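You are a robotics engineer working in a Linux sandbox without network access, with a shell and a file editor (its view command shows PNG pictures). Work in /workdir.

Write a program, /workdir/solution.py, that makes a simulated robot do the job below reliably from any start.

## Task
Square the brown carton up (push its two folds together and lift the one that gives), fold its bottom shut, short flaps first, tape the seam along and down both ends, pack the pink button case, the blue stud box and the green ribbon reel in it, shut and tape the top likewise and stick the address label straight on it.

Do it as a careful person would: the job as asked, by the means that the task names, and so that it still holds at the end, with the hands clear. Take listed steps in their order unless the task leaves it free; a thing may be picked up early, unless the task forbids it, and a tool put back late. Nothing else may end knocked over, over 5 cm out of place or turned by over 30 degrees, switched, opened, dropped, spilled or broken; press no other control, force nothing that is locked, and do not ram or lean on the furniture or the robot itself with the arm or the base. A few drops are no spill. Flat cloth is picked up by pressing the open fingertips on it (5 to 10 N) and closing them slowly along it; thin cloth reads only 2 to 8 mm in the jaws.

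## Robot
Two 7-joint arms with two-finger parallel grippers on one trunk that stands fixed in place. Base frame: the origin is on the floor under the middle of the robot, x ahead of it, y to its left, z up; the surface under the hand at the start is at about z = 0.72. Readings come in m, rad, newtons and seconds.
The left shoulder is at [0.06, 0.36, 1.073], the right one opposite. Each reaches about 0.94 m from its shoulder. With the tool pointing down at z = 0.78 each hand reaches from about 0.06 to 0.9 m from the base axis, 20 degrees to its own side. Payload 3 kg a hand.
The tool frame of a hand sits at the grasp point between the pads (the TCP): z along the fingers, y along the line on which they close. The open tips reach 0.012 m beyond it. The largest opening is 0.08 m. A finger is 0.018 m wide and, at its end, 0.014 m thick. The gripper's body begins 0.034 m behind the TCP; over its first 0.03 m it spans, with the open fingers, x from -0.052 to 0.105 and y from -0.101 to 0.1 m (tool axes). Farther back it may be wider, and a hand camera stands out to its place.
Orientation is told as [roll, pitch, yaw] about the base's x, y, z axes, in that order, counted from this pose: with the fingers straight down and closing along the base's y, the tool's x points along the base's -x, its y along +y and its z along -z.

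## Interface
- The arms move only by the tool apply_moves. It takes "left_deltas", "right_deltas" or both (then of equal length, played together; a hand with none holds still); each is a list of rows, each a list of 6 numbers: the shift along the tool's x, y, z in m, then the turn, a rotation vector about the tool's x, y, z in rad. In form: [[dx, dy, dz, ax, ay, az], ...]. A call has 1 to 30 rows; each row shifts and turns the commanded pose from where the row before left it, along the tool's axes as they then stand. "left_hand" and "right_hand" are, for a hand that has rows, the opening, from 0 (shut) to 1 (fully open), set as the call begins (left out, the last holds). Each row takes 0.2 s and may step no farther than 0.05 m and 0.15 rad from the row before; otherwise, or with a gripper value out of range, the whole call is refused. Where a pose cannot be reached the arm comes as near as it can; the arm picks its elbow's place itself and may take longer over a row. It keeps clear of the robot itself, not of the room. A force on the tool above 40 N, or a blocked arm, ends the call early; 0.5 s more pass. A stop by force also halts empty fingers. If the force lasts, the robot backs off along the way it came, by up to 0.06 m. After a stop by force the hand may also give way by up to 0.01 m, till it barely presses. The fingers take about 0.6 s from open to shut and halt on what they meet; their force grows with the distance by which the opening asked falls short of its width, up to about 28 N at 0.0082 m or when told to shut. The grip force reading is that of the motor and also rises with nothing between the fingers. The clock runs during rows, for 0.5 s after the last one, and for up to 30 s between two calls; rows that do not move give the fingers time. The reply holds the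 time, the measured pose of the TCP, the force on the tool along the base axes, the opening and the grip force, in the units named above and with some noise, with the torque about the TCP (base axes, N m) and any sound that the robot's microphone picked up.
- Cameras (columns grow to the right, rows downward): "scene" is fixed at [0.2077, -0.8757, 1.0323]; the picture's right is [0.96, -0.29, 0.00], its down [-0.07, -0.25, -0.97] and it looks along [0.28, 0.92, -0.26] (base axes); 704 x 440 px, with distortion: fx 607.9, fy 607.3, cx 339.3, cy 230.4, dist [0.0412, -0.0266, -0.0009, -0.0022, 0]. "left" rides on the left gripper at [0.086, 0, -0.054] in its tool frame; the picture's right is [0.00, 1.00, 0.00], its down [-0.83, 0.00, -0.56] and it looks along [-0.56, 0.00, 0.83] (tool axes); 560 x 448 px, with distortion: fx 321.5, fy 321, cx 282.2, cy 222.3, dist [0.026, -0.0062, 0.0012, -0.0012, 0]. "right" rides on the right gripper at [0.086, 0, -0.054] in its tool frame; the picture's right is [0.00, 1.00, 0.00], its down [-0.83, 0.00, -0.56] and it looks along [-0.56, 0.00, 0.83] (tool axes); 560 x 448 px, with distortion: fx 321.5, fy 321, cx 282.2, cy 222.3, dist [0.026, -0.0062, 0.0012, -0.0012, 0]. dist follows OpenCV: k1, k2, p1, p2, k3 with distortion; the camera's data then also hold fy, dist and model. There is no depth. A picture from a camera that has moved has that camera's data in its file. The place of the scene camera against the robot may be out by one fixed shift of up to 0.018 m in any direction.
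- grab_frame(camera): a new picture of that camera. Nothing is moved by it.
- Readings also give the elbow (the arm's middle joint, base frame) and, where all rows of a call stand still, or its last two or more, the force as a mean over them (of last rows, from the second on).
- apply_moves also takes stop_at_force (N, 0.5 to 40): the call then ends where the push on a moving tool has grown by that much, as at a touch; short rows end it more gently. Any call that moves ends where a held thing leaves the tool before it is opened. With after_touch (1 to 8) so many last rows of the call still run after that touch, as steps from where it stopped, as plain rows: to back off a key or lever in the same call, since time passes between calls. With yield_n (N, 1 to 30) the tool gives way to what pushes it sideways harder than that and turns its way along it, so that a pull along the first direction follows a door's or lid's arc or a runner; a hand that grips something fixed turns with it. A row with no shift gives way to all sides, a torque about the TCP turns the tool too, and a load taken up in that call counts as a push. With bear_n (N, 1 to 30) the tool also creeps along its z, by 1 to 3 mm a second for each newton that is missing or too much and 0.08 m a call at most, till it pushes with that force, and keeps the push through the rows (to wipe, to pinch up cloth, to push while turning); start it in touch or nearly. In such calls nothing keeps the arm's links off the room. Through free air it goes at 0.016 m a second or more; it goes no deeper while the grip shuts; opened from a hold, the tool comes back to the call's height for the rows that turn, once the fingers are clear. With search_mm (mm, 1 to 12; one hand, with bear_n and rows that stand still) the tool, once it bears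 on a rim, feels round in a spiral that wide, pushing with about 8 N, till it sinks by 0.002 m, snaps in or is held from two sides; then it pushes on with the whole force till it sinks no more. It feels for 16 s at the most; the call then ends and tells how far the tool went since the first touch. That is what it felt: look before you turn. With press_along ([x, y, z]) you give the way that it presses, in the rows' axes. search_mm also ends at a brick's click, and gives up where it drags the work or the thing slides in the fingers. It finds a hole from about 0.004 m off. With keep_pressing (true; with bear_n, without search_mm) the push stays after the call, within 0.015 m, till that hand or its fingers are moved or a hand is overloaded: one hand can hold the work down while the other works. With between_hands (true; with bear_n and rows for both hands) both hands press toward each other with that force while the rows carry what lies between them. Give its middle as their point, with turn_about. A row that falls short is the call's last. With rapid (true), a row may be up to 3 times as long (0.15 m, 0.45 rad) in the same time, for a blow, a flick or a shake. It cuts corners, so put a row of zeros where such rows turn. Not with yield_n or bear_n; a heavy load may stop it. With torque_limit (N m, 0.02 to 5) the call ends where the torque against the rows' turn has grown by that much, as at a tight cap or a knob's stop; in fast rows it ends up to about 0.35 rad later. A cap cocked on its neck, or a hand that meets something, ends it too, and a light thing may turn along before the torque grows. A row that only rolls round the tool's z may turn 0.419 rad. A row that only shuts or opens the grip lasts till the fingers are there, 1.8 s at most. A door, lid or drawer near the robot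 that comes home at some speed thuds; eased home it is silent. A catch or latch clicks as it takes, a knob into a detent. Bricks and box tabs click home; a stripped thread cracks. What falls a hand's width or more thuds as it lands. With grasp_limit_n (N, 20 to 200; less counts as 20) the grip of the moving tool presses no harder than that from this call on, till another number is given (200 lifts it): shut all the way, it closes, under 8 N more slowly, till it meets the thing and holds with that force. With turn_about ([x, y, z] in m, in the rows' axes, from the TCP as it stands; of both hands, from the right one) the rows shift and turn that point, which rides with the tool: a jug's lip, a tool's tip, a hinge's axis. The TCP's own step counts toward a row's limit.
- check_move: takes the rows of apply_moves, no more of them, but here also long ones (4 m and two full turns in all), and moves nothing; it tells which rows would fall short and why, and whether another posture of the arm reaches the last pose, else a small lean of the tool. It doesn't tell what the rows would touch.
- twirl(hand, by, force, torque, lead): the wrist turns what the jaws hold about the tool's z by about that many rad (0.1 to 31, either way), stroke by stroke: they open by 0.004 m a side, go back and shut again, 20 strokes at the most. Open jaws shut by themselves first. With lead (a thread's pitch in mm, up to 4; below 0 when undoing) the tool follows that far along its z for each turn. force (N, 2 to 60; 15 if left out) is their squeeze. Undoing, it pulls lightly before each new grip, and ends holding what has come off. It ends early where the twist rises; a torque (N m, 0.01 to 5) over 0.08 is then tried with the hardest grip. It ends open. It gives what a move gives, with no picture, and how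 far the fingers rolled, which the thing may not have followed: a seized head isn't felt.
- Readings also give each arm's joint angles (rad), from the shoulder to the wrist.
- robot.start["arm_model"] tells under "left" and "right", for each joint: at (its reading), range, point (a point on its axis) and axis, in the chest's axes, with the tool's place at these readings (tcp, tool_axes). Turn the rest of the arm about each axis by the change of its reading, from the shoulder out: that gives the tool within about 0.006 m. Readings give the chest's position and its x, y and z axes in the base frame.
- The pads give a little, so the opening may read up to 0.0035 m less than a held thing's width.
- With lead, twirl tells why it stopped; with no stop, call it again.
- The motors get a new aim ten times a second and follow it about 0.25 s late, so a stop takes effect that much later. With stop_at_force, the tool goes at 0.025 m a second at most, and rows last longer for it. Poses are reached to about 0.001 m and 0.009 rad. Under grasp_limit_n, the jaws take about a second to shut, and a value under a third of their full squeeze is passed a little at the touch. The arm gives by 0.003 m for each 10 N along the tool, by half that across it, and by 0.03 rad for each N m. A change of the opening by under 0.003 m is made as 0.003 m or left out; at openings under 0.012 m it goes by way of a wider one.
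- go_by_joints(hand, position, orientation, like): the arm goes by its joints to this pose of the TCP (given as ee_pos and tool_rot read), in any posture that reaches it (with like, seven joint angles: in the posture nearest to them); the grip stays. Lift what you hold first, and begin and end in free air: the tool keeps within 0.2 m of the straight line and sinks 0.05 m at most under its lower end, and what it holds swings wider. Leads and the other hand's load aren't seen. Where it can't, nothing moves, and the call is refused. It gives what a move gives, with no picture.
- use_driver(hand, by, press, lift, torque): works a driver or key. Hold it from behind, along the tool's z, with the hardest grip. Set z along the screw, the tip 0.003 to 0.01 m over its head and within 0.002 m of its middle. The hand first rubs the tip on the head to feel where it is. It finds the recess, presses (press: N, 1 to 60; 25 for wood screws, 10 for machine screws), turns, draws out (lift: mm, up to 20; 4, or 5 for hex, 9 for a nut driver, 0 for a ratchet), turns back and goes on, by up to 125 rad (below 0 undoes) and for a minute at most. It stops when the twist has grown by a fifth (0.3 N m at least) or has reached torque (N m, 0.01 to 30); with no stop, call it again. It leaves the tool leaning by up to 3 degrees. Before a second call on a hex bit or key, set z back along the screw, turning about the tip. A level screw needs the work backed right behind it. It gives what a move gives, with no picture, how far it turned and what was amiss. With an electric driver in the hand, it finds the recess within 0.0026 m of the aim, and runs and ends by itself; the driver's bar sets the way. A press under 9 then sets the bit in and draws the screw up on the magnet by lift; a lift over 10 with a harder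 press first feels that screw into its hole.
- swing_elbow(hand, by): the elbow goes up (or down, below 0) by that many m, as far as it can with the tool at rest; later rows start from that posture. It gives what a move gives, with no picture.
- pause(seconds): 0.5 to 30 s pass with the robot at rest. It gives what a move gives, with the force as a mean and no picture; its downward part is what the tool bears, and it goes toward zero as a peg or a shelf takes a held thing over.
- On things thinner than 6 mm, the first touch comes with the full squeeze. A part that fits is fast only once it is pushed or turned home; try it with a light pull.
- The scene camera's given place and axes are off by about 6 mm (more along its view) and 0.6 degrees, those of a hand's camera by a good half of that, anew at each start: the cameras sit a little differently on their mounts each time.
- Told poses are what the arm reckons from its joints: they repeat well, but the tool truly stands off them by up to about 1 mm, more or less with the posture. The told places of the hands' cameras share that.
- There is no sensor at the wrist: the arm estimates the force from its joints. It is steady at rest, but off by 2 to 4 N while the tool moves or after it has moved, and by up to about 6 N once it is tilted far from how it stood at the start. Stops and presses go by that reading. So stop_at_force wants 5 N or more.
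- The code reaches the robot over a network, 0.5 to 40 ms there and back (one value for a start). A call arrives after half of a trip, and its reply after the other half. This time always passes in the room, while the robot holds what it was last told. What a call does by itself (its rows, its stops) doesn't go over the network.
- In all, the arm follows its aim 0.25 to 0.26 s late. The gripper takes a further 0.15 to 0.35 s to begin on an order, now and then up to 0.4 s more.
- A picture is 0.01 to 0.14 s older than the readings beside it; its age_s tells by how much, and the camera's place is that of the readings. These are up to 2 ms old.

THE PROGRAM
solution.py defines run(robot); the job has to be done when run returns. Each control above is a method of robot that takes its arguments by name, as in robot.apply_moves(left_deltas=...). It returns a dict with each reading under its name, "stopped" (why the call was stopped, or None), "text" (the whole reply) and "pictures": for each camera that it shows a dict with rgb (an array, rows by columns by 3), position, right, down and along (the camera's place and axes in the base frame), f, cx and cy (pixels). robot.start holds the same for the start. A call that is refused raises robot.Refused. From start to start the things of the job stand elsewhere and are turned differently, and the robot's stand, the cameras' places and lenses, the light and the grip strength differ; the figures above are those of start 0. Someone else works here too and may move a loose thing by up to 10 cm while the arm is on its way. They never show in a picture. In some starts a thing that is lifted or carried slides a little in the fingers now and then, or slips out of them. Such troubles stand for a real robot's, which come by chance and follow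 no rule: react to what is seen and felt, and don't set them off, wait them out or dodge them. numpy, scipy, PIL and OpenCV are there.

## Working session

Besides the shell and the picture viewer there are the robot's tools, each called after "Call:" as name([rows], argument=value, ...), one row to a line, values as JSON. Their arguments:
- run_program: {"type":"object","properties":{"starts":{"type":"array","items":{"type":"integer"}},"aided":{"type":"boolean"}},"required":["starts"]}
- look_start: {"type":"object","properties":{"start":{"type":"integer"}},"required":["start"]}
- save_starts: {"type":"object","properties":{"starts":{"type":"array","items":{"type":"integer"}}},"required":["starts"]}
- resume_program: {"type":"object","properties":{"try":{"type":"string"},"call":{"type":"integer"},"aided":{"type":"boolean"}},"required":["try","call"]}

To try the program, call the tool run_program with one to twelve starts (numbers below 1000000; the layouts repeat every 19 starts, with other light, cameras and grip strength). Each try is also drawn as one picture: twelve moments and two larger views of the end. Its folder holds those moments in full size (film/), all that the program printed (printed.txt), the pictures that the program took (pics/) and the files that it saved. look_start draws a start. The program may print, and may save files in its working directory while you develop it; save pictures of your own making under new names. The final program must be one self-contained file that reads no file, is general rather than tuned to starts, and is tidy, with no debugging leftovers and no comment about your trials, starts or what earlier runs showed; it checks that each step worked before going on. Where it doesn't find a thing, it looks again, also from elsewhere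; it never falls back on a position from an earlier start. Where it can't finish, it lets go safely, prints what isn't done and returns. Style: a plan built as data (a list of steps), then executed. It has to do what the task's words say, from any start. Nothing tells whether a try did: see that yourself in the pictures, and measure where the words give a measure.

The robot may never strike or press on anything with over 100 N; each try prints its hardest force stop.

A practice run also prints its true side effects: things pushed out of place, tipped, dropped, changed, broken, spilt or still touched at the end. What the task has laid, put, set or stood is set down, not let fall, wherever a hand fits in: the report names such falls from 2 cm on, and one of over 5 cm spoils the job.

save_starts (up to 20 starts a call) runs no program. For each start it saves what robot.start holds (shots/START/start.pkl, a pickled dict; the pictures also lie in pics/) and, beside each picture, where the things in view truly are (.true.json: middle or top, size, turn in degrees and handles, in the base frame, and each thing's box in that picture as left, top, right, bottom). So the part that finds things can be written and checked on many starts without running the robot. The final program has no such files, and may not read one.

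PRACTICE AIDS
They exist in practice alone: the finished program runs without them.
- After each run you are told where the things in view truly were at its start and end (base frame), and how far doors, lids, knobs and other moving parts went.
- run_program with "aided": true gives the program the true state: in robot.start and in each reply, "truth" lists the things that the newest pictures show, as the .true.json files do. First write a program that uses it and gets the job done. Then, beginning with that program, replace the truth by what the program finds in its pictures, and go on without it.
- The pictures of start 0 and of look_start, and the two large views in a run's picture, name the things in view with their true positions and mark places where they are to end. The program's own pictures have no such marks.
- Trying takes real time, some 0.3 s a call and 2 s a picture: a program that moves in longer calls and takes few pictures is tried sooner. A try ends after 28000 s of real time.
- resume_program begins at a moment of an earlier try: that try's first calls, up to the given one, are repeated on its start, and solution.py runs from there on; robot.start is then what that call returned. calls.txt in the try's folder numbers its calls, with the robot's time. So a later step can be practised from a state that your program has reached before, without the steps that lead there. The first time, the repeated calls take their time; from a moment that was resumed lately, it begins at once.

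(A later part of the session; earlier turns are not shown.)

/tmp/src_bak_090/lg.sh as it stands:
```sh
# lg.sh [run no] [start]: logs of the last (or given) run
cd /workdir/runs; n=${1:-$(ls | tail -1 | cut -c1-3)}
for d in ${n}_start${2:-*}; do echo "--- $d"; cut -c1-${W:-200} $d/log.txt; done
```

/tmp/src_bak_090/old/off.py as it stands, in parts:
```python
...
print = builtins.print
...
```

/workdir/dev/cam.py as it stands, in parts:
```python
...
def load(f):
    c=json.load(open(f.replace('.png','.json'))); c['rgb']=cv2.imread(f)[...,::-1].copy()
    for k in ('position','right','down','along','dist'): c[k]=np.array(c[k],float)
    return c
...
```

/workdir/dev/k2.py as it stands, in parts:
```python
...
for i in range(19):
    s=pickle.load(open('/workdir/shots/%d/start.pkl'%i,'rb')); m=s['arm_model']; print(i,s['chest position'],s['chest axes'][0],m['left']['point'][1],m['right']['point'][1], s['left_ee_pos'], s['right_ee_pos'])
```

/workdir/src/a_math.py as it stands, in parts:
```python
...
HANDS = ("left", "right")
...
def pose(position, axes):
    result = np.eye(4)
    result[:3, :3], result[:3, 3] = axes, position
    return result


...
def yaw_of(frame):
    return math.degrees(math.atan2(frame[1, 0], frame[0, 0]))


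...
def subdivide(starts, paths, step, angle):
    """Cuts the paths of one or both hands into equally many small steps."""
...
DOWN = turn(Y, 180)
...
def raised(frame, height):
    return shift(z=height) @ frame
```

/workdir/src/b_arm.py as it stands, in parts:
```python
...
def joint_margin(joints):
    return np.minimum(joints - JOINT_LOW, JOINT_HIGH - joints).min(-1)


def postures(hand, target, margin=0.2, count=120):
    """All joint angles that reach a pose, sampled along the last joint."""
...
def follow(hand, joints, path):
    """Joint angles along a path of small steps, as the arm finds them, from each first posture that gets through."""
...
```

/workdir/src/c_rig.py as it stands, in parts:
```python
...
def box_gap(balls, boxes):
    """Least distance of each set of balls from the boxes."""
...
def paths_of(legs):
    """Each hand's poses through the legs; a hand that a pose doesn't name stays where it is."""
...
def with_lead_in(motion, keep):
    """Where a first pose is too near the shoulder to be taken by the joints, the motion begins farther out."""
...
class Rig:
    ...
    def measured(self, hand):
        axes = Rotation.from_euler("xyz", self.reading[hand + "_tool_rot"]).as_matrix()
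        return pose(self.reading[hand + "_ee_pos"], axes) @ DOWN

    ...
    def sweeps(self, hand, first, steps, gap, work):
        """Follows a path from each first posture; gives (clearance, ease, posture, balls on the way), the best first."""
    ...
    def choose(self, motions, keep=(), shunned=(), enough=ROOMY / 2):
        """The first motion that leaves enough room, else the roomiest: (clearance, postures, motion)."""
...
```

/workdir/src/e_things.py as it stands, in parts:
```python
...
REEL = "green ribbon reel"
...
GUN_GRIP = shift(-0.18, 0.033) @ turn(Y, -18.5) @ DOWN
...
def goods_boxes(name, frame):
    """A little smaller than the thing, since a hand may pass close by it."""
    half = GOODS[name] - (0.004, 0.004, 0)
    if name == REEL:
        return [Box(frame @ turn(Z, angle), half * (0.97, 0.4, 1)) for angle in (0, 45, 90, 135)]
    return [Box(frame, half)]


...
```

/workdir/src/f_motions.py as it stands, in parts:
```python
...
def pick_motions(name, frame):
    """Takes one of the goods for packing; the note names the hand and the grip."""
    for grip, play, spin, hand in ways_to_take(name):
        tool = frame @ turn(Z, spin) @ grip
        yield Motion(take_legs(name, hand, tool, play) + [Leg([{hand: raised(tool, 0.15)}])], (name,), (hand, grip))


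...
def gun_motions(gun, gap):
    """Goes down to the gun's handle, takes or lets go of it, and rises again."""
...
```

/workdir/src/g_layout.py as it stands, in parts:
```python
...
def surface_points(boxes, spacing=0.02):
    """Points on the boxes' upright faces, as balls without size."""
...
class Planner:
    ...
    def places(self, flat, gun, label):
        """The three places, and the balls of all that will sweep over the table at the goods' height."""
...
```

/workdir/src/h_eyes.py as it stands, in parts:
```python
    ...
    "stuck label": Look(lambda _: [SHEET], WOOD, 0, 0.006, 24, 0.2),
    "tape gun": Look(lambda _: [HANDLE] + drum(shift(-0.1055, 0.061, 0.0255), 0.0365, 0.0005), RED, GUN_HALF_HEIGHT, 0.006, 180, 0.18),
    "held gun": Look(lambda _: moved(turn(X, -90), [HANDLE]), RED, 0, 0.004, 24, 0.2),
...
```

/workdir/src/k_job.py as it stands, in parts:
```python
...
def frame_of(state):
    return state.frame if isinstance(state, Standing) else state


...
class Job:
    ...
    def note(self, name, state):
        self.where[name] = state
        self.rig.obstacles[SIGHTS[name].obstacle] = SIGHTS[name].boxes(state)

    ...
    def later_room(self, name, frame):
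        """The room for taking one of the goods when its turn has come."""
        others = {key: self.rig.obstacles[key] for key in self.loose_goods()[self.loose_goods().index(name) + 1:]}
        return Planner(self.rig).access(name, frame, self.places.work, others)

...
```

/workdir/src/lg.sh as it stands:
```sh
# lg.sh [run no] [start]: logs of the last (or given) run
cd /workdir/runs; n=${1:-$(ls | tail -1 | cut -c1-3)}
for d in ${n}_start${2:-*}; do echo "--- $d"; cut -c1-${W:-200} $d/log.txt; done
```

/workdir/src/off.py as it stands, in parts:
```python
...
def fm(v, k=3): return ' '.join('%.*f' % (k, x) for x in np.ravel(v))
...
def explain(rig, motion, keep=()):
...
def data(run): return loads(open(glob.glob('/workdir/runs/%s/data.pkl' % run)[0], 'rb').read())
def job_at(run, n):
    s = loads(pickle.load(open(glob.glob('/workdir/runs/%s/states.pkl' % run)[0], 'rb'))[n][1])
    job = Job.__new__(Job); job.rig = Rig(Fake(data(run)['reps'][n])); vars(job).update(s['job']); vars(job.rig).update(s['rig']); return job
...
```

```bash
cd /workdir; cat > /tmp/a.py <<'E'
exec(open('/workdir/src/off.py').read())
D=data('103_start36')['reps']
for n in range(222,269):
    r=D[n]
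    if r['control']=='grab_frame': continue
    h='right'
    print(n, r['control'][:5], 't=%.1f'%r['t'], 'p',fm(r[h+'_ee_pos']),'rot',fm(r[h+'_tool_rot'],2),'F',fm(r[h+'_wrist_force'],0),'g',r[h+'_finger_gap'],'q',fm(r[h+'_joint angles'],2), 'L',fm(r['left_ee_pos'],2), r.get('stopped') and 'STOP' or '', r.get('heard',''))
E
python3 /tmp/a.py; cat src/e_things.py; cat src/g_layout.py
```

```text
222 go_by t=420.5 p 0.445 -0.499 0.949 rot -0.00 -0.32 0.20 F 2 2 1 g 0.08 q -1.59 -0.87 1.27 2.72 1.37 1.00 -1.51 L 0.42 0.43 1.15  
223 apply t=423.6 p 0.400 -0.478 0.829 rot -0.00 -0.33 0.20 F 2 2 2 g 0.0499 q -1.76 -0.80 1.70 2.82 1.83 0.83 -1.80 L 0.42 0.43 1.15  
225 apply t=425.1 p 0.400 -0.477 0.769 rot -0.00 -0.33 0.20 F 3 1 2 g 0.0499 q -1.97 -0.90 1.98 2.74 2.06 0.87 -1.93 L 0.42 0.43 1.15  
226 apply t=427.0 p 0.400 -0.477 0.750 rot -0.00 -0.32 0.19 F 1 1 1 g 0.0499 q -2.01 -0.94 2.05 2.71 2.12 0.89 -1.95 L 0.42 0.43 1.15  
227 apply t=428.6 p 0.400 -0.477 0.750 rot -0.00 -0.32 0.20 F 1 1 0 g 0.0219 q -2.01 -0.94 2.05 2.71 2.11 0.89 -1.95 L 0.42 0.43 1.15  
228 pause t=430.1 p 0.400 -0.477 0.750 rot 0.00 -0.32 0.19 F 2 0 0 g 0.0219 q -2.01 -0.94 2.05 2.71 2.11 0.89 -1.95 L 0.42 0.43 1.15  
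229 apply t=431.7 p 0.401 -0.478 0.863 rot -0.00 -0.32 0.19 F 2 0 -2 g 0.0 q -1.62 -0.79 1.52 2.85 1.67 0.83 -1.70 L 0.42 0.43 1.15 STOP 
230 go_by t=434.4 p 0.567 -0.350 0.916 rot 0.00 -0.09 0.84 F 2 2 -0 g 0.0 q -1.70 -0.97 1.62 2.30 1.22 1.16 -1.62 L 0.42 0.43 1.15  
231 go_by t=435.9 p 0.610 -0.231 0.912 rot 0.18 0.43 1.32 F 0 2 2 g 0.0 q -1.77 -1.23 1.72 1.77 0.82 1.53 -1.56 L 0.42 0.43 1.15  
232 go_by t=437.9 p 0.499 -0.250 0.971 rot 0.42 0.39 1.10 F 2 2 -1 g 0.0 q -1.77 -0.47 1.92 2.05 0.35 1.53 -1.08 L 0.42 0.43 1.15  
233 go_by t=439.9 p 0.406 -0.247 1.032 rot 0.40 0.33 1.15 F 2 2 0 g 0.0 q -1.80 0.35 2.16 2.34 -0.18 1.52 -0.57 L 0.42 0.43 1.15  
234 go_by t=441.9 p 0.364 -0.264 1.105 rot 0.00 -0.02 1.05 F 2 1 -0 g 0.0 q -1.81 1.14 2.38 2.62 -0.68 1.52 -0.07 L 0.42 0.43 1.15  
235 go_by t=444.0 p 0.363 -0.263 1.105 rot 0.00 -0.02 1.05 F 3 2 -0 g 0.0 q -1.81 1.14 2.38 2.62 -0.68 1.53 -0.08 L 0.36 -0.09 1.11  
236 apply t=445.7 p 0.363 -0.263 1.105 rot 0.00 -0.02 1.05 F 3 2 -0 g 0.08 q -1.81 1.14 2.38 2.62 -0.68 1.52 -0.08 L 0.36 -0.09 1.11  
239 go_by t=449.7 p 0.449 -0.459 0.990 rot -0.00 0.39 -0.01 F 1 2 1 g 0.08 q -1.88 0.67 1.77 2.33 -0.62 1.47 0.31 L 0.36 -0.09 1.11  
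240 go_by t=452.0 p 0.449 -0.459 0.989 rot -0.00 0.38 -0.00 F 1 2 0 g 0.08 q -1.88 0.67 1.78 2.33 -0.62 1.47 0.31 L 0.42 0.43 1.15  
241 apply t=453.1 p 0.449 -0.460 0.989 rot -0.00 0.38 -0.00 F 1 2 0 g 0.08 q -1.88 0.67 1.78 2.33 -0.62 1.47 0.31 L 0.42 0.43 1.15  
243 go_by t=455.3 p 0.416 -0.523 0.949 rot 0.00 -0.32 0.24 F 3 2 -1 g 0.08 q -2.41 1.32 1.73 2.76 -1.36 1.08 0.12 L 0.42 0.43 1.15  
244 apply t=459.3 p 0.396 -0.510 0.829 rot 0.00 -0.33 0.24 F 2 1 1 g 0.0499 q -1.69 0.26 0.96 2.91 -0.63 -0.11 -0.37 L 0.42 0.43 1.15  
246 apply t=460.7 p 0.396 -0.511 0.769 rot 0.00 -0.33 0.24 F 2 2 1 g 0.0499 q -1.04 0.43 0.38 2.86 -0.35 -0.33 -0.60 L 0.42 0.43 1.15  
247 apply t=462.6 p 0.396 -0.511 0.749 rot 0.00 -0.32 0.23 F 4 2 4 g 0.0499 q -0.95 0.50 0.31 2.83 -0.30 -0.38 -0.64 L 0.42 0.43 1.15  
248 apply t=464.4 p 0.396 -0.511 0.749 rot -0.00 -0.32 0.24 F 3 2 2 g 0.0219 q -0.94 0.50 0.30 2.83 -0.29 -0.38 -0.64 L 0.42 0.43 1.15  
249 pause t=465.9 p 0.396 -0.511 0.749 rot -0.00 -0.32 0.24 F 3 1 1 g 0.0219 q -0.94 0.50 0.30 2.83 -0.29 -0.38 -0.64 L 0.42 0.43 1.15  
250 apply t=467.5 p 0.395 -0.510 0.830 rot -0.01 -0.30 0.23 F 2 3 -4 g 0.0219 q -1.66 0.23 0.93 2.90 -0.71 -0.10 -0.28 L 0.42 0.43 1.15 STOP 
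251 apply t=472.2 p 0.395 -0.510 0.928 rot -0.00 -0.31 0.23 F 2 1 -5 g 0.0219 q -1.41 -0.65 1.08 2.85 1.25 0.78 -1.59 L 0.42 0.43 1.15  
252 go_by t=474.5 p 0.416 -0.337 1.036 rot 0.04 -0.20 0.71 F 2 -1 -4 g 0.0219 q -0.55 -0.72 0.54 2.77 0.63 1.01 -1.16 L 0.42 0.43 1.15  
253 go_by t=476.7 p 0.363 -0.263 1.105 rot -0.00 -0.01 1.05 F 4 1 -4 g 0.0219 q 0.35 -0.78 -0.04 2.67 -0.02 1.23 -0.72 L 0.42 0.43 1.15  
254 go_by t=479.6 p 0.363 -0.263 1.105 rot -0.00 -0.02 1.05 F 4 1 -4 g 0.0219 q 0.35 -0.78 -0.04 2.68 -0.02 1.23 -0.72 L 0.36 -0.09 1.11  
255 apply t=482.2 p 0.364 -0.263 1.105 rot 0.00 -0.01 1.05 F 2 1 -1 g 0.0796 q 0.35 -0.77 -0.04 2.67 -0.02 1.23 -0.72 L 0.36 -0.09 1.11  thud, thud
258 go_by t=488.1 p 0.363 -0.263 1.105 rot 0.00 -0.01 1.05 F 2 2 -1 g 0.0796 q 0.35 -0.77 -0.04 2.67 -0.02 1.23 -0.72 L 0.42 0.43 1.15  thud, thud
259 go_by t=490.2 p 0.496 -0.368 1.099 rot 0.45 -0.80 0.59 F 2 3 -1 g 0.0796 q 0.56 -0.56 -0.80 2.57 0.63 0.90 -1.36 L 0.42 0.43 1.15  thud, thud
260 go_by t=492.1 p 0.478 -0.674 0.980 rot 0.40 -0.95 -0.18 F 1 1 1 g 0.0796 q 0.80 -0.38 -1.57 2.47 1.24 0.55 -1.96 L 0.42 0.43 1.15  thud, thud
261 go_by t=494.1 p 0.164 -0.894 0.933 rot -0.28 -0.74 -0.50 F 2 -0 -1 g 0.0796 q 0.94 -0.20 -2.26 2.36 1.87 0.19 -2.58 L 0.42 0.43 1.15  thud, thud
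262 go_by t=495.8 p 0.409 -0.724 0.997 rot -0.27 -0.74 0.07 F 1 3 0 g 0.0796 q 1.11 0.41 -1.95 2.56 1.72 0.66 -2.15 L 0.42 0.43 1.15  thud, thud
263 go_by t=497.4 p 0.417 -0.523 0.899 rot 0.00 -0.32 0.23 F 3 0 2 g 0.0796 q 1.38 0.89 -1.71 2.76 1.54 1.02 -1.74 L 0.42 0.43 1.15  thud, thud
264 apply t=500.1 p 0.395 -0.511 0.769 rot 0.00 -0.32 0.23 F 1 2 -1 g 0.0796 q 1.07 0.94 -1.18 2.72 2.01 0.95 -2.02 L 0.42 0.43 1.15  thud, thud
265 apply t=501.6 p 0.396 -0.511 0.750 rot 0.00 -0.32 0.23 F 3 2 0 g 0.0796 q 1.02 0.97 -1.12 2.69 2.07 0.96 -2.05 L 0.42 0.43 1.15  thud, thud
266 apply t=502.7 p 0.396 -0.511 0.750 rot 0.00 -0.32 0.23 F 3 2 0 g 0.0497 q 1.02 0.97 -1.12 2.69 2.07 0.96 -2.05 L 0.42 0.43 1.15  thud, thud
267 pause t=504.2 p 0.396 -0.511 0.750 rot 0.00 -0.32 0.23 F 2 2 0 g 0.0497 q 1.02 0.97 -1.12 2.69 2.07 0.96 -2.05 L 0.42 0.43 1.15  thud, thud
268 apply t=506.3 p 0.396 -0.511 0.900 rot 0.00 -0.32 0.23 F 2 3 -2 g 0.0497 q 1.49 0.88 -1.78 2.84 1.53 0.99 -1.74 L 0.42 0.43 1.15  thud, thud


# ---------------------------------------------------------------- the things and their measures

HALF_WIDTH, HALF_LENGTH, WALL, FLAP, BOARD = 0.0735, 0.1085, 0.096, 0.0717, 0.0035
LEFT_FOLD, RIGHT_FOLD, SHORT_WALL = 0.105, -0.245, 0.14
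HALF_TUBE = 0.119
UPRIGHT, BOTTOM_UP = 0.099, 0.167
Standing = namedtuple("Standing", "frame rim short long")
GOODS = {"pink button case": vec(0.04, 0.026, 0.015), "blue stud box": vec(0.0425, 0.025, 0.016),
         "green ribbon reel": vec(0.028, 0.028, 0.014)}
REEL = "green ribbon reel"
GUN_HALF_HEIGHT, HANDLE_WIDTH = 0.029, 0.0218
GUN_GRIP = shift(-0.18, 0.033) @ turn(Y, -18.5) @ DOWN
GUN_BALLS = np.array([(0, 0, -0.015, 0.015), (0, 0, 0.015, 0.015), (-0.04, 0.02, 0, 0.034), (-0.106, 0.06, 0, 0.058)]
                     + [(x, 0.033, 0, 0.019) for x in np.arange(-0.18, -0.29, -0.026)])
LABEL_HALF = vec(0.057, 0.038)
FEEDER_HEIGHT = 0.075
LABEL_BALLS = np.array([(x, 0, z, 0.025) for x in (-0.02, 0.02) for z in (0.03, 0.06, 0.09)])


def block(frame, half_x, half_y, height):
    """A box that stands on a frame."""
    return Box(frame @ shift(z=height / 2), vec(half_x, half_y, height / 2))


def flat_boxes(frame):
    return [block(frame @ shift(y=(LEFT_FOLD + RIGHT_FOLD) / 2), HALF_TUBE, (LEFT_FOLD - RIGHT_FOLD) / 2, 0.012)]


def tube_boxes(frame, half=HALF_TUBE):
    return [block(frame, half, HALF_LENGTH + 0.005, 2 * HALF_WIDTH)]


def hinge(carton, side):
    """Frame of an upper flap's hinge, with x out of the wall; the long walls are at 0 and 180 degrees."""
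    long = side % 180 == 0
    return carton.frame @ turn(Z, side) @ shift(0.072 if long else 0.105, 0, carton.rim - (0 if long else 0.004))


def on_flap(angle, reach, off):
    """A point beside a flap that is folded inward by the angle: so far from the hinge, so far off its outer face."""
    return shift(off * cos(angle) - reach * sin(angle), 0, reach * cos(angle) + off * sin(angle))


def flap_angles(carton):
    return dict(zip((0, 180, 90, 270), np.r_[np.broadcast_to(carton.long, 2), np.broadcast_to(carton.short, 2)]))


def standing_boxes(carton):
    return [block(carton.frame, HALF_WIDTH, HALF_LENGTH, carton.rim)] + [
        block(hinge(carton, side) @ turn(Y, -angle), BOARD / 2, HALF_WIDTH if side % 180 else HALF_LENGTH, FLAP)
        for side, angle in flap_angles(carton).items()]


def lid(carton):
    """Frame in the middle of the shut flaps' outer face, with y along the seam."""
    return carton.frame @ shift(z=carton.rim + BOARD / 2)


def gun_boxes(frame):
    """The gun's frame sits in its roller, with x along the handle and y toward the roll."""
    roll = [Box(frame @ shift(-0.106, 0.06) @ turn(Z, angle), vec(0.05, 0.0225, GUN_HALF_HEIGHT)) for angle in (0, 45, 90, 135)]
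    return roll + [Box(frame @ shift(-0.03, 0.015), vec(0.045, 0.028, GUN_HALF_HEIGHT)),
                   Box(frame @ shift(-0.23, 0.033), vec(0.066, 0.012, 0.016))]


def feeder_boxes(label):
    """The label's frame sits in its middle, with x away from the end that juts out."""
    return [block(label @ shift(0.026, 0, -FEEDER_HEIGHT), 0.06, 0.06, FEEDER_HEIGHT), Box(label, vec(*LABEL_HALF, 0.001))]


def table_boxes(corner, thickness=0.2):
    """The table's frame sits at its near left corner."""
    return [block(corner @ shift(0.29, -1, -thickness), 0.29, 1, thickness)]


def wall_boxes(corner):
    return [block(corner @ shift(0.68), 0.1, 2, 1)]


def leaflet_boxes(frame, thickness=0.044):
    """The leaflet's frame sits in the middle of its lower edge."""
    return [block(frame @ shift(z=0.005) @ turn(Y, 30) @ shift(thickness / 2), thickness / 2, 0.21, 0.297)]


def goods_boxes(name, frame):
    """A little smaller than the thing, since a hand may pass close by it."""
    half = GOODS[name] - (0.004, 0.004, 0)
    if name == REEL:
        return [Box(frame @ turn(Z, angle), half * (0.97, 0.4, 1)) for angle in (0, 45, 90, 135)]
    return [Box(frame, half)]


def held(balls, grip):
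    """Balls of a thing as they ride with the tool that holds it."""
    return np.c_[carry(np.linalg.inv(grip), balls[:, :3]), balls[:, 3]]


def goods_balls(name):
    half = GOODS[name]
    return np.array([(x, y, 0, half[2] * 1.2) for x in np.linspace(-1, 1, 3) * (half[0] - half[2])
                     for y in vec(-1, 1) * (half[1] - half[2])])


def panels(shear, bottom=(0, 0, 0, 0), top=(0, 0, 0, 0)):
    """The carton's walls and flaps as it lies on a long wall, with its top toward x and its short walls risen by the shear.

    The flaps' angles go round the tube: under, left, upper, right.
    """
    boxes, corner = [], shift(0, -LEFT_FOLD, BOARD)
    for index, bend in enumerate((180 - shear, shear) * 2):
        width, half_height = (SHORT_WALL, WALL / 2 - 0.004) if index % 2 else (2 * LEFT_FOLD, WALL / 2)
        middle = corner @ shift(0, width / 2, -BOARD / 2)
        boxes.append(Box(middle, vec(half_height, width / 2, BOARD / 2)))
        for spin, angles in ((180, bottom), (0, top)):
            flap = middle @ turn(Z, spin) @ shift(half_height) @ turn(Y, -angles[index]) @ shift(FLAP / 2)
            boxes.append(Box(flap, vec(FLAP / 2, width / 2 - 0.003, BOARD / 2)))
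        corner = corner @ shift(y=width) @ turn(X, bend)
    return boxes


def moved(frame, boxes):
    return [Box(frame @ box.frame, box.half) for box in boxes]


def tube_panels(shear, *flaps, **named):
    """The same, counted from the place under the tube's middle."""
    return moved(shift(y=SHORT_WALL / 2 * cos(shear)), panels(shear, *flaps, **named))


def standing_panels(rim, angles):
    """The angles are the upper long flaps' and short flaps', and the shear."""
    (far, near, left, right, shear), up = angles, 1 if rim == UPRIGHT else -1
    upper, lower = (far, left, near, right) if up == 1 else (near, left, far, right), (90 if up == 1 else 0,) * 4
    return moved(shift(z=rim - WALL / 2) @ turn(Y, -90 * up) @ shift(z=-HALF_WIDTH), tube_panels(shear, *(lower, upper)[::up]))


def drum(frame, radius, half_height, count=8):
    half = vec(radius * cos(90 / count), radius * sin(90 / count), half_height)
    return [Box(frame @ turn(Z, 180 * k / count), half) for k in range(count)]


# ---------------------------------------------------------------- choice of the places to work at

Places = namedtuple("Places", "flat work flip")
Trial = namedtuple("Trial", "carton motions gun", defaults=(False,))
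SPARE = 0.018
SPREAD = -55


def surface_points(boxes, spacing=0.02):
    """Points on the boxes' upright faces, as balls without size."""
    points = []
    for frame, half in boxes:
        grid = np.array(list(itertools.product(*(np.linspace(-1, 1, math.ceil(2 * size / spacing) + 1) for size in half))))
        points.append(carry(frame, grid[np.abs(grid[:, :2]).max(1) == 1] * half))
    return np.pad(np.vstack(points), ((0, 0), (0, 1)))


def sweep_boxes(boxes_at, start, end, count=5):
    return [box for part in np.linspace(0, 1, count) for box in boxes_at(blend(start, end, part))]


def taking_room(rig, name, frame):
    """The room for a hand to take one of the goods, and for the thing to rise past whatever overhangs it."""
    column = np.vstack([surface_points(goods_boxes(name, raised(frame, lift)), 0.01) for lift in (0.045, 0.075, 0.105, 0.135)])
    headroom = box_gap(column, rig.boxes((name,))) - 0.002
    return min(headroom, rig.choose(pick_motions(name, frame), enough=0.012)[0]) if headroom > 0 else headroom


class Planner:
    """Tries motions out on a copy of the rig, in which the arms rest and the goods are left out."""

    def __init__(self, rig):
        self.rig = copy.copy(rig)
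        self.room = {name: boxes for name, boxes in rig.obstacles.items() if name not in GOODS and name != "carton"}
        self.table = self.room["table"][0]

    def furnished(self, things, gun=False):
        """The rig among the lasting obstacles and these things; with the gun in its hand or not."""
        rig = self.rig
        rig.obstacles = {name: boxes for name, boxes in self.room.items() if name != "gun" or not gun} | things
        rig.load = {"left": NOTHING, "right": held(GUN_BALLS, GUN_GRIP) if gun else NOTHING}
        rig.reading = {hand + "_joint angles": REST for hand in HANDS}
        rig.reading.update(left_finger_gap=FULL_GAP, right_finger_gap=HANDLE_WIDTH if gun else FULL_GAP)
        return rig

    def margin(self, boxes, overhang=0.0):
        """How far the boxes stay from the table's edges and from the things that are not to be moved."""
        points = surface_points(boxes)
        inside = (self.table.half[:2] - np.abs(carry(np.linalg.inv(self.table.frame), points[:, :3])[:, :2])).min()
        return min(inside + overhang, box_gap(points, [box for name in self.room if name != "table" for box in self.room[name]]))

    def best_place(self, candidates, margin_at, trials_at):
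        """The first candidate with room to spare for all its trials, else the roomiest; and what sweeps over the table there."""
        best = (0.0, None, None)
        for frame in candidates:
            room, swept = min(margin_at(frame), SPARE), []
            for trial in trials_at(frame):
                if room <= best[0] + 0.001:
                    break
                clearance, _, motion = self.furnished({"carton": trial.carton}, trial.gun).choose(trial.motions, enough=SPARE)
                room = min(room, clearance)
                if motion:
                    swept += [surface_points(trial.carton)] + [balls.reshape(-1, 4) for balls in self.rig.hand_balls(motion)]
            if room > best[0] + 0.001:
                best = (room, frame, np.vstack(swept))
            if best[0] >= SPARE - 0.003:
                break
        if best[1] is None:
            raise Trouble("there is no room on the table to work in")
        return best[1:]

    @staticmethod
    def around(x, y, yaw, steps):
        """Places on the table near a preferred one, the nearest first."""
        offsets = sorted(itertools.product(range(-2, 3), repeat=3), key=lambda each: sum(abs(k) ** 1.5 for k in each))
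        return [place(x + a * steps[0], y + b * steps[1], TABLE, yaw + c * steps[2]) for a, b, c in offsets]

    def work_place(self, front, middle):
        """Where the flaps are folded and taped and the goods are packed: turned a little, for the sake of the gun hand."""
        def trials(frame):
            tube = turned(frame, np.eye(4))
            yield Trial(tube_boxes(tube), stand_motions(tube, frame))
            for rim, long in ((UPRIGHT, SPREAD), (BOTTOM_UP, 0)):
                shut, opened = Standing(frame, rim, 90, 90), Standing(frame, rim, 0, long)
                yield Trial(standing_boxes(shut), tape_start_motions(shut, GUN_GRIP), True)
                yield Trial(standing_boxes(opened), tuck_motions(opened))
                yield Trial(standing_boxes(opened._replace(short=90)), close_motions(opened))
                yield Trial(standing_boxes(shut), tape_end_motions(shut, GUN_GRIP), True)
            opened = Standing(frame, UPRIGHT, 0, 0)
            yield Trial(standing_boxes(opened), spread_motions(opened))

        x = max(front + 0.115, 0.4)
        return self.best_place(self.around(x, middle, -16 - 160 * (x - 0.4), (0.012, 0.025, 5)),
                               lambda frame: self.margin(standing_boxes(Standing(frame, UPRIGHT, 0, 0)), 0.01), trials)

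    def flip_place(self, work):
        def trials(frame):
            taped = Standing(turned(work, frame), BOTTOM_UP, 90, 90)
            yield Trial(standing_boxes(taped), lay_motions(taped.frame, frame))
            yield Trial(tube_boxes(frame, BOTTOM_UP / 2), raise_motions(frame, work))
            yield Trial(standing_boxes(taped._replace(frame=work)), push_motions(taped._replace(frame=work), taped.frame))

        return self.best_place(self.around(work[0, 3] + 0.04, work[1, 3], 0, (0.02, 0.02, 4)),
                               lambda frame: self.margin(tube_boxes(frame, 0.1)), trials)

    def flat_place(self, flat, work, front, middle):
        """Where the carton is squared: where it lies if there is room, else it is dragged."""
        def trials(frame):
            yield Trial(flat_boxes(frame), square_motions(frame))
            yield Trial(tube_boxes(frame @ SQUARED), stand_motions(frame @ SQUARED, work))
            if frame is not flat:
                yield Trial(sweep_boxes(flat_boxes, flat, frame), drag_motions(flat, frame))

        def margin(frame):
            return SPARE if frame is flat else self.margin(sweep_boxes(flat_boxes, blend(flat, frame, 0.3), frame), 0.06) + 0.008

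        return self.best_place([flat] + self.around(max(front + 0.115, 0.375), middle + 0.085, 3, (0.02, 0.022, 7)), margin, trials)

    def places(self, flat, gun, label):
        """The three places, and the balls of all that will sweep over the table at the goods' height."""
        front = self.table.frame[0, 3] - self.table.half[0]
        middle = max((gun[1, 3] + label[1, 3]) / 2 + 0.02, -0.2)
        work, swept_work = self.work_place(front, middle)
        flip, swept_flip = self.flip_place(work)
        squaring, swept_flat = self.flat_place(flat, work, front, middle)
        fetching = [balls.reshape(-1, 4) for motion in (*gun_motions(gun, 0), *peel_motions(label))
                    for balls in self.rig.hand_balls(motion)]
        swept = np.vstack([swept_work, swept_flip, swept_flat, surface_points(sweep_boxes(tube_boxes, squaring @ SQUARED, work)), *fetching])
        return Places(squaring, work, flip), swept[swept[:, 2] - swept[:, 3] < TABLE + 0.05]

    def access(self, name, frame, work, others):
        """The room for taking one of the goods from there once the open carton stands at the work place."""
        return taking_room(self.furnished(others | {"carton": standing_boxes(Standing(work, UPRIGHT, 0, SPREAD))}), name, frame)

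    def free_spots(self, name, frame, swept, crowd):
        """Places for one of the goods that are clear of the swept balls and the crowd of boxes, the nearest first."""
        grid = frame[:3, 3] + vec(*itertools.product(np.arange(-0.3, 0.3, 0.015), np.arange(-0.75, 0.75, 0.015), [0]))
        probes = np.pad(grid, ((0, 0), (0, 1)), constant_values=GOODS[name][1])[:, None]
        fixed = [box for key in self.room if key != "table" for box in self.room[key]]
        free = (box_gap(probes, fixed + crowd) > 0.012) & (box_gap(probes - (0, 0, 0.03, GOODS[name][1]), [self.table]) < -0.01)
        grid = grid[free][ball_gap(probes[free], swept) > 0.012]
        grid = grid[np.argsort(np.linalg.norm(grid - frame[:3, 3], axis=1))]
        while len(grid):
            spots = (place(*grid[0], yaw_of(frame) + angle) for angle in (0, 30, -30, 60, -60, 90)[:1 if name == REEL else None])
            spots = [spot for spot in spots if self.margin(boxes := goods_boxes(name, spot)) > 0.014
                     and box_gap(surface_points(boxes), crowd) > 0.02 and box_gap(swept, boxes) > 0.018]
            yield from spots
            grid = grid[np.linalg.norm(grid - grid[0], axis=1) > (0.025 if spots else 0)]
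```

```bash
cd /workdir; cat src/h_eyes.py; cat > /tmp/a.py <<'E'
exec(open('/workdir/src/off.py').read())
job=job_at('103_start36',229); rig=job.rig
D=data('103_start36')['reps']; rig.reading.update(D[242]); rig.aim={h:rig.measured(h) for h in HANDS}
tool=pose(D[249]['right_ee_pos'],Rotation.from_euler('xyz',D[249]['right_tool_rot']).as_matrix())@DOWN
gun=tool@np.linalg.inv(GUN_GRIP); job.note('tape gun',gun)
for m in gun_motions(gun,0):
    m=with_lead_in(m,()); p=paths_of(m.legs); st=subdivide({'right':p['right'][0]},p,0.03,0.14)['right']
    first=postures('right',p['right'][0]); print(len(first)); first=first[::max(1,len(first)//16)]
    for room,ease,q0,b in rig.sweeps('right',first,st,0.05,m.work):
        q=follow('right',q0,st)[0]
        print('%.3f %.4f'%(room,ease),fm(q0,2),'| swing %.2f total %.2f margin %.2f'%(np.abs(np.diff(q,axis=0)).max(),np.ptp(q,axis=0).max(),joint_margin(q).min()),'| low',fm(q[len(q)//2],2))
    print()
E
python3 /tmp/a.py
```

```text
# ---------------------------------------------------------------- finding the things

Look = namedtuple("Look", "shape tint height step swing least angles", defaults=((),))
BUTTONS = [box for x in (-0.0245, 0, 0.0245) for y in (-0.012, 0.012) for box in drum(shift(x, y), 0.0115, 0.012, 4)]
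HANDLE = Box(shift(-0.2295, 0.0335), vec(0.0635, 0.009, 0.0155))
SHEET = Box(np.eye(4), vec(0.0575, 0.0385, 0.0003))
LOOKS = {
    "leaflet": Look(lambda _: leaflet_boxes(np.eye(4), 0.001), None, 0, 0.016, 25, 0.2),
    "label": Look(lambda _: [SHEET, block(shift(0.027, 0, -FEEDER_HEIGHT), 0.057, 0.059, 0.0735)], None, FEEDER_HEIGHT, 0.008, 180, 0.2),
    "stuck label": Look(lambda _: [SHEET], WOOD, 0, 0.006, 24, 0.2),
    "tape gun": Look(lambda _: [HANDLE] + drum(shift(-0.1055, 0.061, 0.0255), 0.0365, 0.0005), RED, GUN_HALF_HEIGHT, 0.006, 180, 0.18),
    "held gun": Look(lambda _: moved(turn(X, -90), [HANDLE]), RED, 0, 0.004, 24, 0.2),
    "flat carton": Look(lambda _: panels(2.3), None, 0, 0.011, 90, 0.15),
    "pink button case": Look(lambda _: BUTTONS, PINK, 0.015, 0.005, 90, 0.07),
    "blue stud box": Look(lambda _: [Box(np.eye(4), GOODS["blue stud box"])], BLUE, 0.016, 0.005, 90, 0.15),
    REEL: Look(lambda _: drum(shift(z=0.0138), 0.0262, 0.0005) + drum(np.eye(4), 0.024, 0.013), GREEN, 0.014, 0.005, 0, 0.2),
    "squared carton": Look(lambda angles: tube_panels(*angles), None, 0, 0.008, 20, 0.12, (88,)),
    "lying carton": Look(lambda angles: moved(shift(0.0346), tube_panels(*angles, top=(90,) * 4)), None, 0, 0.008, 20, 0.12, (90,)),
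    "carton": Look(None, None, 0, 0.008, 20, 0.12)}
SIGNS = {"leaflet": (lambda tones: 1 - WOOD(tones), 5, 0.4), "label": (by_dark_grey, 5, 0.6), "tape gun": (RED, 8, 0.1),
         "flat carton": (WOOD, 25, 0.9), **{name: (LOOKS[name].tint, 5, 0.3) for name in GOODS}}


def grid(step, xs, ys, z=0.0):
    return vec(*itertools.product(np.arange(*xs, step), np.arange(*ys, step), [z]))


def tint_shares(views, tint, points, blur=1):
    """A tint at the points in each view, masked where the view doesn't show the point."""
    pixels = [view.project(points)[0] for view in views]
    return np.ma.array([sample(blurred(tint(view.tones), blur), each) for view, each in zip(views, pixels)],
                       mask=[sample(view.clear, each) < 0.5 for view, each in zip(views, pixels)])


def disc(step, radius):
    shifts = grid(step, *[(-radius, radius + step / 2)] * 2)
    return shifts[np.linalg.norm(shifts, axis=1) < 1.05 * radius]


def best_fits(wire, views, frames, angles, step):
    """Fits from each of the frames, the best first. Near the best ones it searches finely, as a like edge may have misled them."""
    fits = sorted((wire.refine(views, frame, angles, (0.8 * step, 0.002, 0.0007)) for frame in frames), key=lambda fit: -fit.score)
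    fits += [wire.refine(views, frame, fit.angles, (0.0015, 0.0007)) for fit in fits[:2]
             for frame in wire.search(views, fit.frame, fit.angles, disc(0.3 * step, 1.5 * step), 8, 0.3 * step, 3)]
    return sorted(fits, key=lambda fit: -fit.score)


def table_corner(views):
    cells = grid(0.005, (0.1, 0.7), (-0.7, 0.7), TABLE).reshape(120, -1, 3)
    wood = np.ma.median(tint_shares(views, WOOD, cells), 0).filled(0) > 0.5
    patches = cv2.connectedComponents(cv2.morphologyEx(np.uint8(wood), cv2.MORPH_OPEN, np.ones((3, 3))))[1]
    wood = patches == np.bincount(patches[wood]).argmax()
    front = np.percentile(np.where(wood, cells[..., 0], 9).min(0)[wood.any(0)], 45)
    return shift(front, np.percentile(np.where(wood, cells[..., 1], -9).max(1)[wood.any(1)], 60), TABLE)


def discover(name, views, table):
    """Seeks a thing wherever on the table there is a sign of it; None if it isn't made out."""
    look, (tint, blur, least) = LOOKS[name], SIGNS[name]
    wire = Wireframe(look.shape, vec(), look.tint)
    middle = wire.placed(np.eye(4), vec())[1].mean(0)
    spots = carry(table, grid(look.step, (0.01, 0.58), (-1.1, 0), look.height + middle[2]))
    spots = spots[tint_shares(views, tint, spots, blur).mean(0).filled(0) > least]
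    if not len(spots):
        return None
    centre = np.median(spots, 0)
    frames = wire.search(views, shift(*centre - middle), vec(), spots - centre, look.swing, look.step, 12)
    fit = best_fits(wire, views, frames, vec(), look.step)[0]
    return fit.frame if fit.support > look.least else None


def wire_of(name, state):
    """The wireframe of a thing, with its frame and angles in a state."""
    if isinstance(state, Standing):
        angles = vec(*flap_angles(state).values(), 89)
        return Wireframe(functools.partial(standing_panels, state.rim), angles, None), state.frame, angles
    angles = vec(*LOOKS[name].angles)
    return Wireframe(LOOKS[name].shape, angles, LOOKS[name].tint), state, angles


def find_fit(name, views, guess, radius=0.128):
    look, (wire, frame, angles) = LOOKS[name], wire_of(name, guess)
    frames = wire.search(views, frame, angles, disc(look.step, radius), min(look.swing, 90 if name in GOODS else 24), look.step, 6)
    fits = best_fits(wire, views, [frame, *frames], angles, look.step)
    if isinstance(guess, Standing) and np.min(guess.long) < 75:
        for fit in fits[:2]:
            for flap in range(4):
                fit = wire.swing(views, fit, flap, range(-72, 108, 7))
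            fits.append(wire.refine(views, fit.frame, fit.angles, (0.004, 0.002, 0.0007)))
    return max(fits, key=lambda fit: fit.score)


def recognise(name, views, guess, **limits):
    """(score, state) of a thing that lies near where it is guessed to; the state is None if it isn't made out."""
    fit = find_fit(name, views, guess, **limits)
    if fit.support < LOOKS[name].least or len(fit.angles) and abs(fit.angles[-1] - 90) > 20:
        return -1.0, None
    if not isinstance(guess, Standing):
        return fit.score, fit.frame
    long, short = fit.angles[:2], fit.angles[2:4]
    return fit.score, Standing(fit.frame, guess.rim, guess.short if long.min() > 35 else short, long)


def clutter_boxes(views, table, known, level, height):
    """Boxes of a height round what else reaches up to a level: where no view sees through to the bare wood."""
    cells = carry(table, grid(0.005, (0.03, 0.378), (-1.2, -0.03))).reshape(70, -1, 3)
    shares = tint_shares(views, BARE_WOOD, cells + (0, 0, level))
    unknown = box_gap(np.pad(cells + (0, 0, 0.02), ((0, 0), (0, 0), (0, 1)))[:, :, None], known) > 0.03
    solid = np.uint8((shares.max(0).filled(1) < 0.3) & (shares.count(0) > 2) & unknown)
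    count, patches = cv2.connectedComponents(cv2.morphologyEx(solid, cv2.MORPH_OPEN, np.ones((4, 4))))
    outlines = [cv2.minAreaRect(np.float32(cells[patches == index][:, :2])) for index in range(1, count)]
    return [block(place(*middle, TABLE, yaw), *np.maximum(vec(*size) / 2, 0.019), height) for middle, size, yaw in outlines]


def is_gone(name, views, frame, screens):
    """Whether the views that have a free sight of a place show that one of the goods has left it."""
    points = carry(frame, grid(0.25, (-0.75, 0.8), (-0.75, 0.8), 1) * GOODS[name])
    shares = tint_shares(views, LOOKS[name].tint, points, 2)
    shares[np.array([ray_hits(view.frame[:3, 3], points, screens) for view in views])] = np.ma.masked
    return shares.count() > 30 and shares.mean() < 0.15


def place_inside(name, views, carton):
    """How far along the open carton one of the goods lies in it; None if it isn't seen there."""
    cells = grid(0.004, (-0.06, 0.061), (-0.096, 0.097), 0.065 if name == REEL else 0.037)
    found = tint_shares(views, LOOKS[name].tint, carry(carton.frame, cells)).max(0).filled(0) > 0.5
    return cells[found, 1].mean() if found.sum() > 10 else None


def tape_shares(views, carton):
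    """How much of the seam, and of each end wall just under it, is seen to be taped."""
    parts = [grid(0.005, (-0.01, 0.011), (-0.095, 0.096))]
    parts += [grid(0.005, (-0.01, 0.011), (-0.035, -0.009))[:, (0, 2, 1)] + (0, end * HALF_LENGTH, 0) for end in (1, -1)]
    facing = [views] + [[view for view in views if carry(np.linalg.inv(carton.frame), view.frame[:3, 3])[1] * end > 0] for end in (1, -1)]
    return [np.mean(tint_shares(seeing, TAPE, carry(lid(carton), part)).max(0).filled(0) > 0.5) for part, seeing in zip(parts, facing)]


SURVEY = [("left", (0.47, 0.08, TABLE), 0.46, 12, 0), ("left", (0.52, 0, TABLE), 0.42, 25, -85), ("left", (0.72, -0.15, 0.8), 0.45, 50, -35),
          ("right", (0.47, -0.42, TABLE), 0.46, 12, 0), ("right", (0.52, -0.2, TABLE), 0.42, 25, 85), ("right", (0.72, -0.25, 0.8), 0.45, 50, 15),
          ("right", (0.6, -0.68, TABLE), 0.46, 30, -85), ("right", (0.62, -0.66, TABLE), 0.46, 10, 0), ("right", (0.62, -0.7, TABLE), 0.48, 35, 10)]
UNSEEN = [Box(shift(0.7, 0, 0.6), vec(0.5, 1.2, 0.25)), Box(shift(0.94, -0.5, 0.8), vec(0.2, 0.7, 0.2)), *wall_boxes(shift(0.22, 0, TABLE))]


class Eyes:
    """The hands' cameras."""

    def __init__(self, rig):
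        self.rig = rig
        self.errors = dict.fromkeys(HANDS, np.eye(4))
        self.table = None

    def view(self, hand):
        rig = self.rig
        picture, fingers = rig.picture(hand), finger_cover(rig.gap(hand))
        fingers[:, :3] = carry(rig.measured(hand), fingers[:, :3])
        other = arm_balls(OTHER[hand], rig.joints(OTHER[hand]), finger_balls(rig.gap(OTHER[hand])))[0, FOREARM_BALLS:]
        view = View(picture, hand, np.vstack([fingers, other]))
        view.frame = view.frame @ self.errors[hand]
        return view

    def look(self, target, distance, choices):
        """Views of a target from the first of the choices, {hand: (tilt, heading)}, that the empty hands can take."""
        choices = [{hand: angles for hand, angles in choice.items() if not len(self.rig.load[hand])} for choice in choices]
        motion = self.rig.perform(look_motions(target, distance, filter(None, choices)), least=0.01)
        return [self.view(hand) for hand in paths_of(motion.legs)]

    def sweep(self, count=len(SURVEY), swing=0):
        """Views of the whole table; with a swing, from other sides."""
        return [view for hand, target, distance, tilt, heading in SURVEY[:count]
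                for view in self.look(target, distance, [{hand: (tilt, heading + swing + more)} for more in (0, 20, -20, -swing)])]

    def survey(self, swing):
        """Learns how the cameras sit and what stands in the way; gives the places of the things of the job."""
        obstacles = self.rig.obstacles
        obstacles["table"], self.errors = UNSEEN, dict.fromkeys(HANDS, np.eye(4))
        views = self.sweep(swing=swing)
        self.errors = mount_errors(views)
        for view in views:
            view.frame = view.frame @ self.errors[view.hand]
        self.table = table_corner(views[:6])
        found = {name: discover(name, views[:6], self.table) for name in SIGNS}
        missing = [name for name, frame in found.items() if frame is None]
        require(not missing, "not to be seen: " + ", ".join(missing))
        obstacles.update(table=table_boxes(self.table), wall=wall_boxes(self.table), leaflet=leaflet_boxes(found.pop("leaflet")))
        known = obstacles["leaflet"] + [box for name, frame in found.items() for box in SIGHTS[name].boxes(frame)]
        obstacles["clutter"] = clutter_boxes(views, self.table, known, 0.055, 0.11) + clutter_boxes(views, self.table, known, 0.006, 0.012)
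        return foundTraceback (most recent call last):
  File "/tmp/a.py", line 2, in <module>
    job=job_at('103_start36',229); rig=job.rig
  File "<string>", line 62, in job_at
KeyError: 229
```

```bash
cd /workdir; W=200 bash src/lg.sh 103 40 | cut -c1-220 | grep -v "find .* carton" | head -70
```

```text
--- 103_start40
== 0 @0 t=0 (0s) look the table over
   places 0.355 -0.078 3 | 0.400 -0.163 -21 | 0.440 -0.163 0 clutter ['0.51 -0.65 0.02 0.02', '0.58 -0.69 0.02 0.02', '0.58 -0.62 0.02 0.02', '0.40 -0.87 0.02 0.02', '0.42 -0.71 0.02 0.02', '0.42 -0.6
== 1 @36 t=40 (302s) move the goods out of the way
   room 39 11
   find 54 green s0.51/0.08 off -0 -1   
== 2 @54 t=102 (380s) slide the flat carton to where there is room
   find 61 flat s0.34/1.04 off 1 0 -0.1   
   find 77 flat s0.41/1.25 off 2 -2 -0.1   
== 3 @77 t=143 (430s) square the carton up
   room 81 12
   find 104 squared s0.38/1.14 off 1 15 0.2 91  
== 4 @104 t=201 (523s) stand it bottom up
== 5 @131 t=254 (591s) fold the short bottom flaps in
== 6 @146 t=289 (637s) fold the long bottom flaps down
== 7 @163 t=326 (688s) take the tape gun
   find 168 tape s0.48/0.30 off -1 0 -0.4   
== 8 @176 t=352 (718s) tape the bottom
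   find 183 held s0.53/0.10 off -1 -0 0.2   
   heard 219 ['snap']
== 9 @222 t=449 (906s) put the tape gun back
   find 236 tape s0.47/0.30 off 1 -1 -0.4   
== 10 @236 t=475 (955s) check the bottom tape
   tape 248 1.00 1.00 1.00
== 11 @248 t=489 (977s) set the carton straight
== 12 @271 t=527 (1031s) lay it on its side
   find 291 lying s0.35/1.30 off 2 0 0.2 90  
== 13 @291 t=569 (1095s) stand it upright
   find 313 lying s0.16/0.26 off -32 -12 -23.2 91  
== 14 @313 t=607 (1146s) spread the long top flaps
== 15 @332 t=645 (1199s) pack the pink button case
   REFUSED 344 go_by_joints: it found no way there; nothing moved left -0.87 -0.29 1.88 2.41 1.73 0.15 -0.30
   inside 361 0.052
== 16 @361 t=704 (1273s) pack the blue stud box
   find 373 blue s0.46/0.15 off 5 -0 -2.3   
   inside 396 -0.052
== 17 @396 t=771 (1360s) pack the green ribbon reel
   room 396 -15
Could not pack the green ribbon reel: there is no room for the hands
== 17 @396 t=771 (1361s) pack the green ribbon reel
   inside 401 None
   find 409 green s0.52/0.08 off 0 -0   
   room 409 -12
Could not pack the green ribbon reel: there is no room for the hands
== 17 @411 t=798 (1392s) pack the green ribbon reel
   inside 419 None
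   find 427 green s0.52/0.08 off 0 0   
   room 427 -15
Could not pack the green ribbon reel: there is no room for the hands
== 17 @429 t=828 (1433s) pack the green ribbon reel
   inside 437 None
   find 445 green s0.52/0.08 off -0 -0   
   room 445 -12
Could not pack the green ribbon reel: there is no room for the hands
Not done: pack the green ribbon reel; fold the short top flaps in; fold the long top flaps down; take the tape gun; tape the top; put the tape gun back; check the top tape; peel the label off; lay the
== end @449 t=863 (1473s) cpu 160 {'go_by_joints': 500, 'apply_moves': 485, 'grab_frame': 78, 'pause': 55}
```

```bash
cd /workdir; cat > /tmp/a.py <<'E'
exec(open('/workdir/src/off.py').read())
S=pickle.load(open('/workdir/runs/103_start40/states.pkl','rb')); print(sorted(S))
for n in (36,54,396):
    job=job_at('103_start40',n); rig=job.rig; job.eyes.rig=rig
    print(n,{k:(fm(frame_of(v)[:3,3]),round(yaw_of(frame_of(v)))) for k,v in job.where.items()})
    print(job.where.get('carton') and job.where['carton'][1:])
    f=job.where[REEL]
    col=np.vstack([surface_points(goods_boxes(REEL, raised(f, lift)), 0.01) for lift in (0.045, 0.075, 0.105, 0.135)])
    print('headroom',{k:round(float(box_gap(col,b)),3) for k,b in rig.obstacles.items() if b})
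    r,g,m=rig.choose(pick_motions(REEL,f),enough=0.012); print('room',r,explain(rig,m), m and m.note[0])
    if n<300:
        print('later',job.later_room(REEL,f))
print(fm(job.eyes.table[:3,3]), job.places.work[:3,3])
S=pickle.load(open('/workdir/runs/103_start36/states.pkl','rb')); print(sorted(S))
E
python3 /tmp/a.py
```

```text
[0, 36, 54, 77, 104, 131, 146, 163, 176, 222, 236, 248, 271, 291, 313, 332, 361, 396]Traceback (most recent call last):
  File "/tmp/a.py", line 4, in <module>
    job=job_at('103_start40',n); rig=job.rig; job.eyes.rig=rig
                                              ^^^^^^^^
AttributeError: 'Job' object has no attribute 'eyes'
```

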